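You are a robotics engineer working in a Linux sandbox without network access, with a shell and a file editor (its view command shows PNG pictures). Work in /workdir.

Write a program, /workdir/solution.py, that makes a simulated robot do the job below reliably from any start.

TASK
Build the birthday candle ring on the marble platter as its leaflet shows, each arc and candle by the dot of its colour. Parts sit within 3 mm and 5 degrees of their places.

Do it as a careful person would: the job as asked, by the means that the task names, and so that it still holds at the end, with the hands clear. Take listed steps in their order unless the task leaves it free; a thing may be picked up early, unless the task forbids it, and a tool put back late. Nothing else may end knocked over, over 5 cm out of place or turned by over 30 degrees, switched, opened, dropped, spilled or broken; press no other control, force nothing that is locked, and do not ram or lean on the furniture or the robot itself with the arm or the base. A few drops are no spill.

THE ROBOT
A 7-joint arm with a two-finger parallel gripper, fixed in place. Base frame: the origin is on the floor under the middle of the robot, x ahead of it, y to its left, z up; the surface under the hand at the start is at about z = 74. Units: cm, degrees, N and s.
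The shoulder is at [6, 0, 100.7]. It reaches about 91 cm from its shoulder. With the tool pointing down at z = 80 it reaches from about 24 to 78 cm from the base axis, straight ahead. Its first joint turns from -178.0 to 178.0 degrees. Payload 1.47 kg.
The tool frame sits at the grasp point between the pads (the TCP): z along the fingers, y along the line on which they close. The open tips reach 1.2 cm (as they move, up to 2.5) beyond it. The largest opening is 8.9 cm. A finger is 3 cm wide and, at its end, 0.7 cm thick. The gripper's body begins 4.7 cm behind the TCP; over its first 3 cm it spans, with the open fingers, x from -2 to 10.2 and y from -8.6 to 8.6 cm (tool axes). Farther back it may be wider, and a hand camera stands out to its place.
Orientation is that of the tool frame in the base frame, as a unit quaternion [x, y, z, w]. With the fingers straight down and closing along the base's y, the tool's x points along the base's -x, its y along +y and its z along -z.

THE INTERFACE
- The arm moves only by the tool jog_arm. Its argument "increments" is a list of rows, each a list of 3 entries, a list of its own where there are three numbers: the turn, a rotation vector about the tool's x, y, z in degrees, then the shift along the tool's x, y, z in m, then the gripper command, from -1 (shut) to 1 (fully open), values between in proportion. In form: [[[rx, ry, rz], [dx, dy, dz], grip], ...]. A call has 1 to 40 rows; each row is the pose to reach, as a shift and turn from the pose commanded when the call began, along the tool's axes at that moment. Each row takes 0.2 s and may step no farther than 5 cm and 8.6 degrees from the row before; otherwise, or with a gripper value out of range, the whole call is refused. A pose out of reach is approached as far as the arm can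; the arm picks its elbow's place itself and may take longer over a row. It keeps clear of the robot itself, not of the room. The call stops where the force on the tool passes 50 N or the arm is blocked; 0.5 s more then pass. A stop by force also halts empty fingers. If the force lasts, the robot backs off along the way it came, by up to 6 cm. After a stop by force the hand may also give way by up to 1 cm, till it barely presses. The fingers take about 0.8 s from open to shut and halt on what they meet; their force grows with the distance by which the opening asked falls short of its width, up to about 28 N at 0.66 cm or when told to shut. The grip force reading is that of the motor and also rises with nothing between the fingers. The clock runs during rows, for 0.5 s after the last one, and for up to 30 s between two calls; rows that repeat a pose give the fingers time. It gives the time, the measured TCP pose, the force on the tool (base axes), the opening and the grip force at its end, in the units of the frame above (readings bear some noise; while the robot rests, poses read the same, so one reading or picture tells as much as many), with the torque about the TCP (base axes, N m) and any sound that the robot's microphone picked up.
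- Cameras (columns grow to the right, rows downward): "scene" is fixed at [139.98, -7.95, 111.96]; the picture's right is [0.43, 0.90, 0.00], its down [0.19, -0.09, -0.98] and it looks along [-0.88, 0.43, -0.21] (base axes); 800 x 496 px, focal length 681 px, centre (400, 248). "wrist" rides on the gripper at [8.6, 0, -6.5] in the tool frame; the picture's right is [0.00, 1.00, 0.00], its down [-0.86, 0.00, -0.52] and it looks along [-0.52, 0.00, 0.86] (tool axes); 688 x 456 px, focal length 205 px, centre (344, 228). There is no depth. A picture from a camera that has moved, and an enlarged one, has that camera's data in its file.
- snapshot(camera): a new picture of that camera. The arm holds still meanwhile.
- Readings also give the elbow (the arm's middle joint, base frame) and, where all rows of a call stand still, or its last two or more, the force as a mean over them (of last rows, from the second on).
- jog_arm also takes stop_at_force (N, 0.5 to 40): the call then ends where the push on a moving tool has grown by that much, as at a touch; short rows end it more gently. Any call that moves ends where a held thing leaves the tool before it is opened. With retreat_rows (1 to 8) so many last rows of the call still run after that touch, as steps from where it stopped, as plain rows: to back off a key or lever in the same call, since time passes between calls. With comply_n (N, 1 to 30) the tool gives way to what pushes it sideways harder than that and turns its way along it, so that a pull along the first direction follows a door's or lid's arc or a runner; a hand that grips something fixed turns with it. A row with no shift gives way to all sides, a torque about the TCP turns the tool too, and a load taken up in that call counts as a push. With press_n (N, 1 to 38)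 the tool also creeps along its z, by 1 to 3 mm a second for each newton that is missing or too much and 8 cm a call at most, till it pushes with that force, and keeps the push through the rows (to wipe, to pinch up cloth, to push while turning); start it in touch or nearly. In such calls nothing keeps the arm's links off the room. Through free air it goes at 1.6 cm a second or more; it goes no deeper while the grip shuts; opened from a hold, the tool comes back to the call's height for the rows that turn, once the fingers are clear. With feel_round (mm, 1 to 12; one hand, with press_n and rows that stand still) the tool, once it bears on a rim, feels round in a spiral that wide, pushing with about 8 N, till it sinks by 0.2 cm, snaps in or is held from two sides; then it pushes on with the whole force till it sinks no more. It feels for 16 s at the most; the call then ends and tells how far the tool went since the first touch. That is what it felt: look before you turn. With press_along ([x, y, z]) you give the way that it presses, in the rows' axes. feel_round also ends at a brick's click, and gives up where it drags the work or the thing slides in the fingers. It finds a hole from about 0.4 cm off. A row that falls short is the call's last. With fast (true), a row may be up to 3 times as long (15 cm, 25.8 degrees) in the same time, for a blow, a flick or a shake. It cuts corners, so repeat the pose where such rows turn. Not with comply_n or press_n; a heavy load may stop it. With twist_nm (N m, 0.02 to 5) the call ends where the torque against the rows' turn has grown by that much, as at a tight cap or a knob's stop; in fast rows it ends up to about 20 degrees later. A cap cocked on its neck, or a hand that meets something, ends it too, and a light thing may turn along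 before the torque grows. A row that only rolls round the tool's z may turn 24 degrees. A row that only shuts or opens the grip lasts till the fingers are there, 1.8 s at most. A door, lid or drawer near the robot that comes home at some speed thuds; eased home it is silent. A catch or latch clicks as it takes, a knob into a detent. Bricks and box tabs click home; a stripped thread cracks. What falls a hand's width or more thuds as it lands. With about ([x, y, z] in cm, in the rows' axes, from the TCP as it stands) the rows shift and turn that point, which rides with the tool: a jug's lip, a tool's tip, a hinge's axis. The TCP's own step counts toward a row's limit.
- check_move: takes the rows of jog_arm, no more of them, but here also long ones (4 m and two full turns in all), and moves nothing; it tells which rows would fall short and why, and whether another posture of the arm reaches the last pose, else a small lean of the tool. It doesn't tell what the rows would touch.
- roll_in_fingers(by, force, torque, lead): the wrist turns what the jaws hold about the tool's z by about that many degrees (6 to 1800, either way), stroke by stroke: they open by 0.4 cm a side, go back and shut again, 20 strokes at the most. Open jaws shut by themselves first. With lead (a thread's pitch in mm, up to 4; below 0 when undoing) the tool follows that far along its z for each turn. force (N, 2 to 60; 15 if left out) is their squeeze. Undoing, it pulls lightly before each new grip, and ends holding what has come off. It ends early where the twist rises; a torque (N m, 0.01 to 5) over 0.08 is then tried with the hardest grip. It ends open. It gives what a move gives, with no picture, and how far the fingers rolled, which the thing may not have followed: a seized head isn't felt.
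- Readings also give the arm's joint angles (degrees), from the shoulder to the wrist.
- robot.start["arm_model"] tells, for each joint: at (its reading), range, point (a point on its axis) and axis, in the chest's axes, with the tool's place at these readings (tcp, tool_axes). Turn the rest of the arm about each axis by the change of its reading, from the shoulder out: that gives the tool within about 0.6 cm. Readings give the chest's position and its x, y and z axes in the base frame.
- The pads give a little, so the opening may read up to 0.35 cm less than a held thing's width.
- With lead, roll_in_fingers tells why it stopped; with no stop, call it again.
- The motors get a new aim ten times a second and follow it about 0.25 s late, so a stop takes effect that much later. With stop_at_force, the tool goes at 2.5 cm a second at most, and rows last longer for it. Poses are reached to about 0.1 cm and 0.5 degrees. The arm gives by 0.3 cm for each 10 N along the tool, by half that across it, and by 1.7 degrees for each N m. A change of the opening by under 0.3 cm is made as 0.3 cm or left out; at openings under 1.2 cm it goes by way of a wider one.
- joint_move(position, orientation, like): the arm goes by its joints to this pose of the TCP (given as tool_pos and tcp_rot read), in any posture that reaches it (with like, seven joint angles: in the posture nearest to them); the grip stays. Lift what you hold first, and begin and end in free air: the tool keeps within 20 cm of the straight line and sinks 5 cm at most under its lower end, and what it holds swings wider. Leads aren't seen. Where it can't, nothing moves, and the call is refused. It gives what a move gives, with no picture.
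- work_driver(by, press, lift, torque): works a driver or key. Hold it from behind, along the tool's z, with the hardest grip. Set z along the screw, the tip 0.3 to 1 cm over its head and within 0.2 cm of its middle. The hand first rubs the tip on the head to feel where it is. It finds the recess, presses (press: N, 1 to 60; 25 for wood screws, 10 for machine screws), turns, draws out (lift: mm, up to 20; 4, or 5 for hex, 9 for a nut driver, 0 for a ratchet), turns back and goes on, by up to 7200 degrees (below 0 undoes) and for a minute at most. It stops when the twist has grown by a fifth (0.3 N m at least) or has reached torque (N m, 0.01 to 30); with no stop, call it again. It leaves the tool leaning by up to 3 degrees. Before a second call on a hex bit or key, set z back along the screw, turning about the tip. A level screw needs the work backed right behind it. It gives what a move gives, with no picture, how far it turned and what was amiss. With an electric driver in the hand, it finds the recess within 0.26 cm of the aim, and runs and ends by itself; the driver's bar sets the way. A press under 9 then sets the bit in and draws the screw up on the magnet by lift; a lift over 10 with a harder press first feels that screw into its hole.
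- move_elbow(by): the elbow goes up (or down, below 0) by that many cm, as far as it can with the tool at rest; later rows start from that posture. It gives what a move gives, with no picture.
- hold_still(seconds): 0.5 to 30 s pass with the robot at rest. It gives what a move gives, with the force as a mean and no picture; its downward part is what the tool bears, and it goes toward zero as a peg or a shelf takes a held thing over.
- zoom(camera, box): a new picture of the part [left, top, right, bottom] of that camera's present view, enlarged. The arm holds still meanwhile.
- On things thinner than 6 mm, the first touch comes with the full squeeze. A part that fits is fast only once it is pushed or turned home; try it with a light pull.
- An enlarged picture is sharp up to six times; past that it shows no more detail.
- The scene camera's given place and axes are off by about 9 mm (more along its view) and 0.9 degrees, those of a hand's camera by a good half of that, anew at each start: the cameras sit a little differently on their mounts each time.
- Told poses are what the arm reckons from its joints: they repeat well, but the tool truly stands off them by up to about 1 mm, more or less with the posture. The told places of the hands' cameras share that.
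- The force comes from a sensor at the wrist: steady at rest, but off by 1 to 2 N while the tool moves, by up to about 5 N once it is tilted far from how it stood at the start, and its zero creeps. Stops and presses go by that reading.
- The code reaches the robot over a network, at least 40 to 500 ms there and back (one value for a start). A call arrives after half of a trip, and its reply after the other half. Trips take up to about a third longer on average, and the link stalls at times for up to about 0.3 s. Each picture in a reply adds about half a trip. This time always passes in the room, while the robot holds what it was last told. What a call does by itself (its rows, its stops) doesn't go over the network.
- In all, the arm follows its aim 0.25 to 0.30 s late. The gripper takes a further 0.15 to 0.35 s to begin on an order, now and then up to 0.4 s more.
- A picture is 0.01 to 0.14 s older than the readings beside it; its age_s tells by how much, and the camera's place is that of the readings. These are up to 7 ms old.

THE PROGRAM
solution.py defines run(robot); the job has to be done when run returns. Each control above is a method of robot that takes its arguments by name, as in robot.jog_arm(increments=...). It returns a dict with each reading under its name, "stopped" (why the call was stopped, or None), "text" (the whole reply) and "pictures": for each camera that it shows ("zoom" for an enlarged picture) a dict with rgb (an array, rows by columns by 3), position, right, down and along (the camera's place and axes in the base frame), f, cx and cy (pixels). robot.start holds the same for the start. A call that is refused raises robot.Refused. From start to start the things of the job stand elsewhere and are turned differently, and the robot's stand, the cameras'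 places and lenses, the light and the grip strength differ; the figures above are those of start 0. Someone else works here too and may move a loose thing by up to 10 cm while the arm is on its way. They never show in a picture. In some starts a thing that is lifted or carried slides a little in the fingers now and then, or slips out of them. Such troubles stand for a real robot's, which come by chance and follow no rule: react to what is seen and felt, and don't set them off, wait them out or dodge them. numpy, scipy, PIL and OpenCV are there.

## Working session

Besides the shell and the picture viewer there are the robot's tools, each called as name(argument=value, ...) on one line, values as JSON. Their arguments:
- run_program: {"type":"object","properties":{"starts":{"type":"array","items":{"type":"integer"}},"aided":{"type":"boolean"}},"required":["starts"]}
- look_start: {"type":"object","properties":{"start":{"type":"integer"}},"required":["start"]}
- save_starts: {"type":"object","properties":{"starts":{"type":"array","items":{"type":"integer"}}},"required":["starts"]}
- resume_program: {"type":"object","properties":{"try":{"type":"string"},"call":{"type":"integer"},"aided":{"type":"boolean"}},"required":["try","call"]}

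Start 0 reads:
clock: 0.0
tool_pos: [9.84, 41.9, 104.74]
tcp_rot: [0.001, 1.0, 0.0, 0.0]
contact_force: [0.0, 0.0, 0.0]
torque: [0.0, 0.0, 0.0]
finger_gap: 8.88
gripper_force: 0.0
joint angles: [84.3, -11.4, 0.4, 115.8, 0.1, 75.5, -95.3]
elbow: [5.91, -0.6, 130.49]
chest position: [-0.0, 0.0, 100.72]
chest axes: [[1.0, -0.0004, 0.0], [0.0004, 1.0, 0.0], [0.0, 0.0, 1.0]]
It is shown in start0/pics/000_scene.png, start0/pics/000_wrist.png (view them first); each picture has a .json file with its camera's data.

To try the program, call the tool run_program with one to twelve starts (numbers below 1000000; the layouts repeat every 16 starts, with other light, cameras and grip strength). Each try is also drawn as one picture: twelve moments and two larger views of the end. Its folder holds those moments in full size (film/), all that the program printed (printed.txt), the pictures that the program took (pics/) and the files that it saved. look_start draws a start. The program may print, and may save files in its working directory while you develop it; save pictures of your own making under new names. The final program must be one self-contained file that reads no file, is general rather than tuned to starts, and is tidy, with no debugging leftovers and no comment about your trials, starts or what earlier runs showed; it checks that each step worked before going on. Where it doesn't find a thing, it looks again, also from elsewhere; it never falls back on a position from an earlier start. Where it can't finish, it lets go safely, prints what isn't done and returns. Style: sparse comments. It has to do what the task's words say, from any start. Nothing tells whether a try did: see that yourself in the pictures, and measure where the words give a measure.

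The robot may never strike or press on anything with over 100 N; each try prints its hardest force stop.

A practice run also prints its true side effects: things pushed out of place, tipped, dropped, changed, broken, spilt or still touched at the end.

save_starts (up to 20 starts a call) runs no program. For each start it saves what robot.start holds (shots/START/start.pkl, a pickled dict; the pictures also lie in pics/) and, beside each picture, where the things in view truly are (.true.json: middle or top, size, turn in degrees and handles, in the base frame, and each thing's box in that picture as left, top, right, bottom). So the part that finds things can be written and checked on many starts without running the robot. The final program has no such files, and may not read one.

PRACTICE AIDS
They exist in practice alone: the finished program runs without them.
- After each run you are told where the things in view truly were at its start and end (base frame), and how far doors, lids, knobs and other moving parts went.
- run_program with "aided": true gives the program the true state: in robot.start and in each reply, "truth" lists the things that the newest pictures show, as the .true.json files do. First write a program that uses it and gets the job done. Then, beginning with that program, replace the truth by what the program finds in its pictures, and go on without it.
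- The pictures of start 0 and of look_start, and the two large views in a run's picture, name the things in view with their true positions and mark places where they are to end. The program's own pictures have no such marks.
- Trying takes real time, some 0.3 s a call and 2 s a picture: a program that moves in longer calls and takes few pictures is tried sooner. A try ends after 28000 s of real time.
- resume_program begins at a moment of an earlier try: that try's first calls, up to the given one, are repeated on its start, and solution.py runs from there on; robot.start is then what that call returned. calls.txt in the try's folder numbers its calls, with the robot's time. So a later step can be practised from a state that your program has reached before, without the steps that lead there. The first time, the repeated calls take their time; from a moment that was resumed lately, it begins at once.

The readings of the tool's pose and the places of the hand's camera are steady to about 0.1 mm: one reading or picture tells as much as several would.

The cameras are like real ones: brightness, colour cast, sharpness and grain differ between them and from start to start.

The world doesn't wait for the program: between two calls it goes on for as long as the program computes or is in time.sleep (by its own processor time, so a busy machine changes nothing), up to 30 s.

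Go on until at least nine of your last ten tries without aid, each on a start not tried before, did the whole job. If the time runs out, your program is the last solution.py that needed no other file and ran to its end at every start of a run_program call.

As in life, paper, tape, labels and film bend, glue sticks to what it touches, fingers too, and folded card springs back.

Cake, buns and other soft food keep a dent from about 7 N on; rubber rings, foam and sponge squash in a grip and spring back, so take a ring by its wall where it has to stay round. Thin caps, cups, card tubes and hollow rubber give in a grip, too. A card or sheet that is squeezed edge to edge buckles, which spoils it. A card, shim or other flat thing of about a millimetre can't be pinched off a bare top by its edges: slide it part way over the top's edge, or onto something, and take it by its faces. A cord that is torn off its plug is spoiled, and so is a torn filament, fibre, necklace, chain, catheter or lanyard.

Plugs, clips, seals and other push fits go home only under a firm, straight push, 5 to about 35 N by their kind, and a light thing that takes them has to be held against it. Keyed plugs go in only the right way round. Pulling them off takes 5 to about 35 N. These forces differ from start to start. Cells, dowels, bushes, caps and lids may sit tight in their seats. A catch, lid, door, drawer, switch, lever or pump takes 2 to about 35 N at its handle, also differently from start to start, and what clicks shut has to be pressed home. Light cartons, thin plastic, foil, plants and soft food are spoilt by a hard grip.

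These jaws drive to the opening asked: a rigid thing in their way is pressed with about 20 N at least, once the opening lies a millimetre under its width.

```bash
cd /workdir; ls -laR . | head -50; cat start0/pics/*.json
```

```text
.:
total 16
drwxr-xr-x  4 agent agent 4096 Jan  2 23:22 .
drwxr-xr-x 22 root  root  4096 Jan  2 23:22 ..
drwxr-xr-x  2 agent agent 4096 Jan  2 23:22 pics
drwxr-xr-x  3 agent agent 4096 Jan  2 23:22 start0

./pics:
total 8
drwxr-xr-x 2 agent agent 4096 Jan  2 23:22 .
drwxr-xr-x 4 agent agent 4096 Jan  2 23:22 ..

./start0:
total 12
drwxr-xr-x 3 agent agent 4096 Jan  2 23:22 .
drwxr-xr-x 4 agent agent 4096 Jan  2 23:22 ..
drwxr-xr-x 2 agent agent 4096 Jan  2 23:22 pics

./start0/pics:
total 1000
drwxr-xr-x 2 agent agent   4096 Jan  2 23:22 .
drwxr-xr-x 3 agent agent   4096 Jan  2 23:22 ..
-rw-r--r-- 1 agent agent    196 Jan  1  1970 000_scene.json
-rw-r--r-- 1 agent agent 564110 Jan  1  1970 000_scene.png
-rw-r--r-- 1 agent agent    193 Jan  1  1970 000_wrist.json
-rw-r--r-- 1 agent agent 441847 Jan  1  1970 000_wrist.png
{"position": [139.98, -7.95, 111.96], "right": [0.4344, 0.9007, 0.0], "down": [0.1852, -0.0893, -0.9786], "along": [-0.8815, 0.4251, -0.2056], "f": 681.4, "cx": 400.0, "cy": 248.0, "age_s": 0.036}{"position": [1.28, 41.87, 111.26], "right": [0.002, 1.0, -0.0002], "down": [0.8564, -0.0017, 0.5164], "along": [0.5164, -0.0012, -0.8564], "f": 205.2, "cx": 344.0, "cy": 228.0, "age_s": 0.046}
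```

View /workdir/start0/pics/000_scene.png

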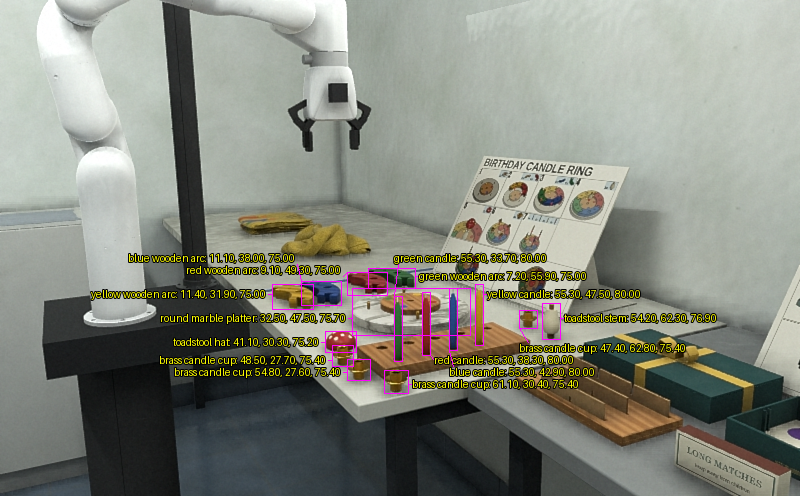

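View /workdir/start0/pics/000_wrist.png

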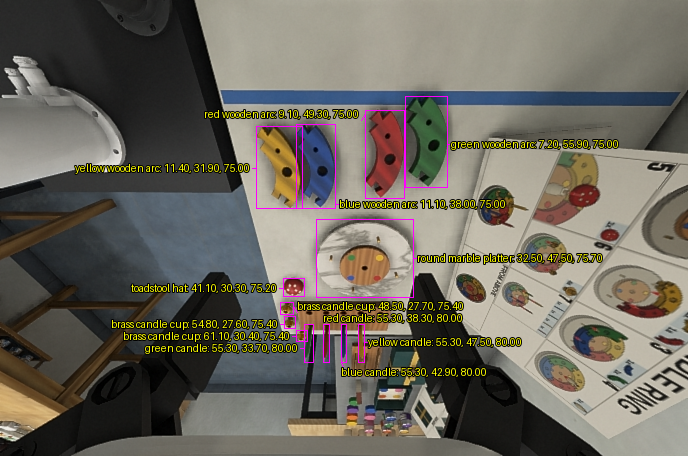

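save_starts(starts=[0,1,2,3,4,5,6,7,8,9,10,11,12,13,14,15])

```text
shots/0: start.pkl, pics/000_scene.true.json, pics/000_wrist.true.json
shots/1: start.pkl, pics/000_scene.true.json, pics/000_wrist.true.json
shots/2: start.pkl, pics/000_scene.true.json, pics/000_wrist.true.json
shots/3: start.pkl, pics/000_scene.true.json, pics/000_wrist.true.json
shots/4: start.pkl, pics/000_scene.true.json, pics/000_wrist.true.json
shots/5: start.pkl, pics/000_scene.true.json, pics/000_wrist.true.json
shots/6: start.pkl, pics/000_scene.true.json, pics/000_wrist.true.json
shots/7: start.pkl, pics/000_scene.true.json, pics/000_wrist.true.json
shots/8: start.pkl, pics/000_scene.true.json, pics/000_wrist.true.json
shots/9: start.pkl, pics/000_scene.true.json, pics/000_wrist.true.json
shots/10: start.pkl, pics/000_scene.true.json, pics/000_wrist.true.json
shots/11: start.pkl, pics/000_scene.true.json, pics/000_wrist.true.json
shots/12: start.pkl, pics/000_scene.true.json, pics/000_wrist.true.json
shots/13: start.pkl, pics/000_scene.true.json, pics/000_wrist.true.json
shots/14: start.pkl, pics/000_scene.true.json, pics/000_wrist.true.json
shots/15: start.pkl, pics/000_scene.true.json, pics/000_wrist.true.json
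```

```bash
cd /workdir; ls -R shots | head -30; nproc; free -g; python3 -c "import cv2,scipy,numpy,sys;print(sys.version,cv2.__version__,scipy.__version__,numpy.__version__)"; pip list 2>/dev/null; which gcc g++
```

```text
shots:
0
1
10
11
12
13
14
15
2
3
4
5
6
7
8
9

shots/0:
pics
start.pkl

shots/0/pics:
000_scene.json
000_scene.png
000_scene.true.json
000_wrist.json
000_wrist.png
000_wrist.true.json

2
               total        used        free      shared  buff/cache   available
Mem:               3           0           3           0           0           3
Swap:              0           0           0
3.13.15 (main, Aug  5 2026, 12:25:43) [GCC 15.3.0] 4.12.0 1.16.1 2.3.5which: no gcc in (/usr/local/sbin:/usr/local/bin:/usr/sbin:/usr/bin:/sbin:/bin)
which: no g++ in (/usr/local/sbin:/usr/local/bin:/usr/sbin:/usr/bin:/sbin:/bin)
```

```bash
cd /workdir; cat shots/0/pics/000_scene.true.json; echo; python3 -c "
import pickle
d=pickle.load(open('shots/0/start.pkl','rb'))
for k,v in d.items():
    if k!='pictures': print(k,':',v)
for k,v in d['pictures'].items(): print(k,{a:b for a,b in v.items() if a!='rgb'})
"
```

```text
{"time_s": 0.0, "things": [{"name": "round marble platter", "centre": [32.5, 47.5, 75.7], "size": [21.6, 21.6, 3.4], "yaw": 0.0, "tilt": 0, "foot_top_z": [74.0, 77.4], "box": [352, 288, 470, 335]}, {"name": "red wooden arc", "centre": [9.1, 49.3, 75.0], "size": [11.1, 9.8, 2.0], "yaw": 44.0, "tilt": 0, "foot_top_z": [74.0, 76.0], "box": [347, 272, 387, 295]}, {"name": "brass candle cup", "centre": [48.5, 27.7, 75.4], "size": [3.2, 3.0, 2.7], "yaw": 75.0, "tilt": 0, "foot_top_z": [74.0, 76.7], "box": [332, 345, 353, 366]}, {"name": "red candle", "centre": [55.3, 38.3, 80.0], "size": [1.2, 1.2, 10.8], "yaw": 0.0, "tilt": 0, "foot_top_z": [74.6, 85.4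], "box": [422, 292, 430, 355]}, {"name": "yellow wooden arc", "centre": [11.4, 31.9, 75.0], "size": [11.1, 9.8, 2.0], "yaw": 48.0, "tilt": 0, "foot_top_z": [74.0, 76.0], "box": [272, 284, 313, 309]}, {"name": "brass candle cup", "centre": [54.8, 27.6, 75.4], "size": [3.2, 3.0, 2.7], "yaw": -18.0, "tilt": 0, "foot_top_z": [74.0, 76.7], "box": [347, 359, 370, 380]}, {"name": "yellow candle", "centre": [55.3, 47.5, 80.0], "size": [1.2, 1.2, 10.8], "yaw": 0.0, "tilt": 0, "foot_top_z": [74.6, 85.4], "box": [475, 284, 483, 345]}, {"name": "green wooden arc", "centre": [7.2, 55.9, 75.0], "size": [11.1, 9.8, 2.0], "yaw": 57.0, "tilt": 0, "foot_top_z": [74.0, 76.0], "box": [368, 268, 415, 288]}, {"name": "brass candle cup", "centre": [61.1, 30.4, 75.4], "size": [3.2, 3.0, 2.7], "yaw": -69.0, "tilt": 0, "foot_top_z": [74.0, 76.7], "box": [384, 370, 408, 393]}, {"name": "green candle", "centre": [55.3, 33.7, 80.0], "size": [1.2, 1.2, 10.8], "yaw": 0.0, "tilt": 0, "foot_top_z": [74.6, 85.4], "box": [394, 296, 402, 361]}, {"name": "blue wooden arc", "centre": [11.1, 38.0, 75.0], "size": [11.1, 9.8, 2.0], "yaw": 45.0, "tilt": 0, "foot_top_z": [74.0, 76.0], "box": [301, 281, 341, 305]}, {"name": "brass candle cup", "centre": [47.4, 62.8, 75.4], "size": [3.2, 3.0, 2.7], "yaw": -169.0, "tilt": 0, "foot_top_z": [74.0, 76.7], "box": [519, 310, 537, 328]}, {"name": "blue candle", "centre": [55.3, 42.9, 80.0], "size": [1.2, 1.2, 10.8], "yaw": 0.0, "tilt": 0, "foot_top_z": [74.6, 85.4], "box": [449, 288, 457, 350]}, {"name": "toadstool stem", "centre": [54.2, 62.3, 76.9], "size": [2.8, 2.8, 5.9], "yaw": -81.0, "tilt": 0, "foot_top_z": [74.0, 79.9], "box": [542, 303, 560, 339]}, {"name": "toadstool hat", "centre": [41.1, 30.3, 75.2], "size": [5.0, 5.0, 2.4], "yaw": 115.0, "tilt": 0, "foot_top_z":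 [74.0, 76.4], "box": [325, 331, 356, 352]}]}
stopped : None
text : clock: 0.0
tool_pos: [9.84, 41.9, 104.74]
tcp_rot: [0.001, 1.0, 0.0, 0.0]
contact_force: [0.0, 0.0, 0.0]
torque: [0.0, 0.0, 0.0]
finger_gap: 8.88
gripper_force: 0.0
joint angles: [84.3, -11.4, 0.4, 115.8, 0.1, 75.5, -95.3]
elbow: [5.91, -0.6, 130.49]
chest position: [-0.0, 0.0, 100.72]
chest axes: [[1.0, -0.0004, 0.0], [0.0004, 1.0, 0.0], [0.0, 0.0, 1.0]]
clock : 0.0
tool_pos : [9.84, 41.9, 104.74]
tcp_rot : [0.001, 1.0, 0.0, 0.0]
contact_force : [0.0, 0.0, 0.0]
torque : [0.0, 0.0, 0.0]
finger_gap : 8.88
gripper_force : 0.0
joint angles : [84.3, -11.4, 0.4, 115.8, 0.1, 75.5, -95.3]
elbow : [5.91, -0.6, 130.49]
chest position : [-0.0, 0.0, 100.72]
chest axes : [[1.0, -0.0004, 0.0], [0.0004, 1.0, 0.0], [0.0, 0.0, 1.0]]
arm_model : {'at': [84.29, -11.41, 0.45, 115.85, 0.09, 75.55, -95.25], 'range': [[-175.0, 175.0], [-116.0, 118.0], [-175.0, 175.0], [-3.0, 181.0], [-175.0, 175.0], [-95.0, 178.0], [-175.0, 175.0]], 'point': [[6.0, 0.0, 0.0], [6.0, 0.0, 0.0], [5.42, -5.77, 28.72], [5.89, -0.64, 29.76], [9.12, 34.31, 28.72], [9.12, 34.31, 28.72], [9.82, 41.88, 19.03]], 'axis': [[0.0, 0.0, 1.0], [-0.995, 0.0995, 0.0], [-0.0197, -0.1969, 0.9802], [-0.9958, 0.0918, -0.0015], [0.0893, 0.9643, -0.2494], [-0.9957, 0.0922, 0.0], [0.0001, 0.0003, -1.0]], 'slides': [False, False, False, False, False, False, False], 'tcp': [9.82, 41.88, 4.05], 'tool_axes': [[-1.0, 0.0007, -0.0001], [0.0007, 1.0, 0.0003], [0.0001, 0.0003, -1.0]]}
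scene {'position': array([139.98,  -7.95, 111.96]), 'right': array([0.4344, 0.9007, 0.    ]), 'down': array([ 0.1852, -0.0893, -0.9786]), 'along': array([-0.8815,  0.4251, -0.2056]), 'f': 681.4, 'cx': 400.0, 'cy': 248.0, 'age_s': 0.036}
wrist {'position': array([  1.28,  41.87, 111.26]), 'right': array([ 2.e-03,  1.e+00, -2.e-04]), 'down': array([ 0.8564, -0.0017,  0.5164]), 'along': array([ 0.5164, -0.0012, -0.8564]), 'f': 205.2, 'cx': 344.0, 'cy': 228.0, 'age_s': 0.046}
```

```bash
cd /workdir; mkdir -p v; python3 -c "
from PIL import Image
for cam,(w,h) in (('scene',(800,496)),('wrist',(688,456))):
  for g in range(2):
    im=Image.new('RGB',(w*2,h*4))
    for i in range(8):
        im.paste(Image.open(f'shots/{g*8+i}/pics/000_{cam}.png'),((i%2)*w,(i//2)*h))
    im.save(f'v/{cam}{g}.png')
"
```

```text
(no output)
```

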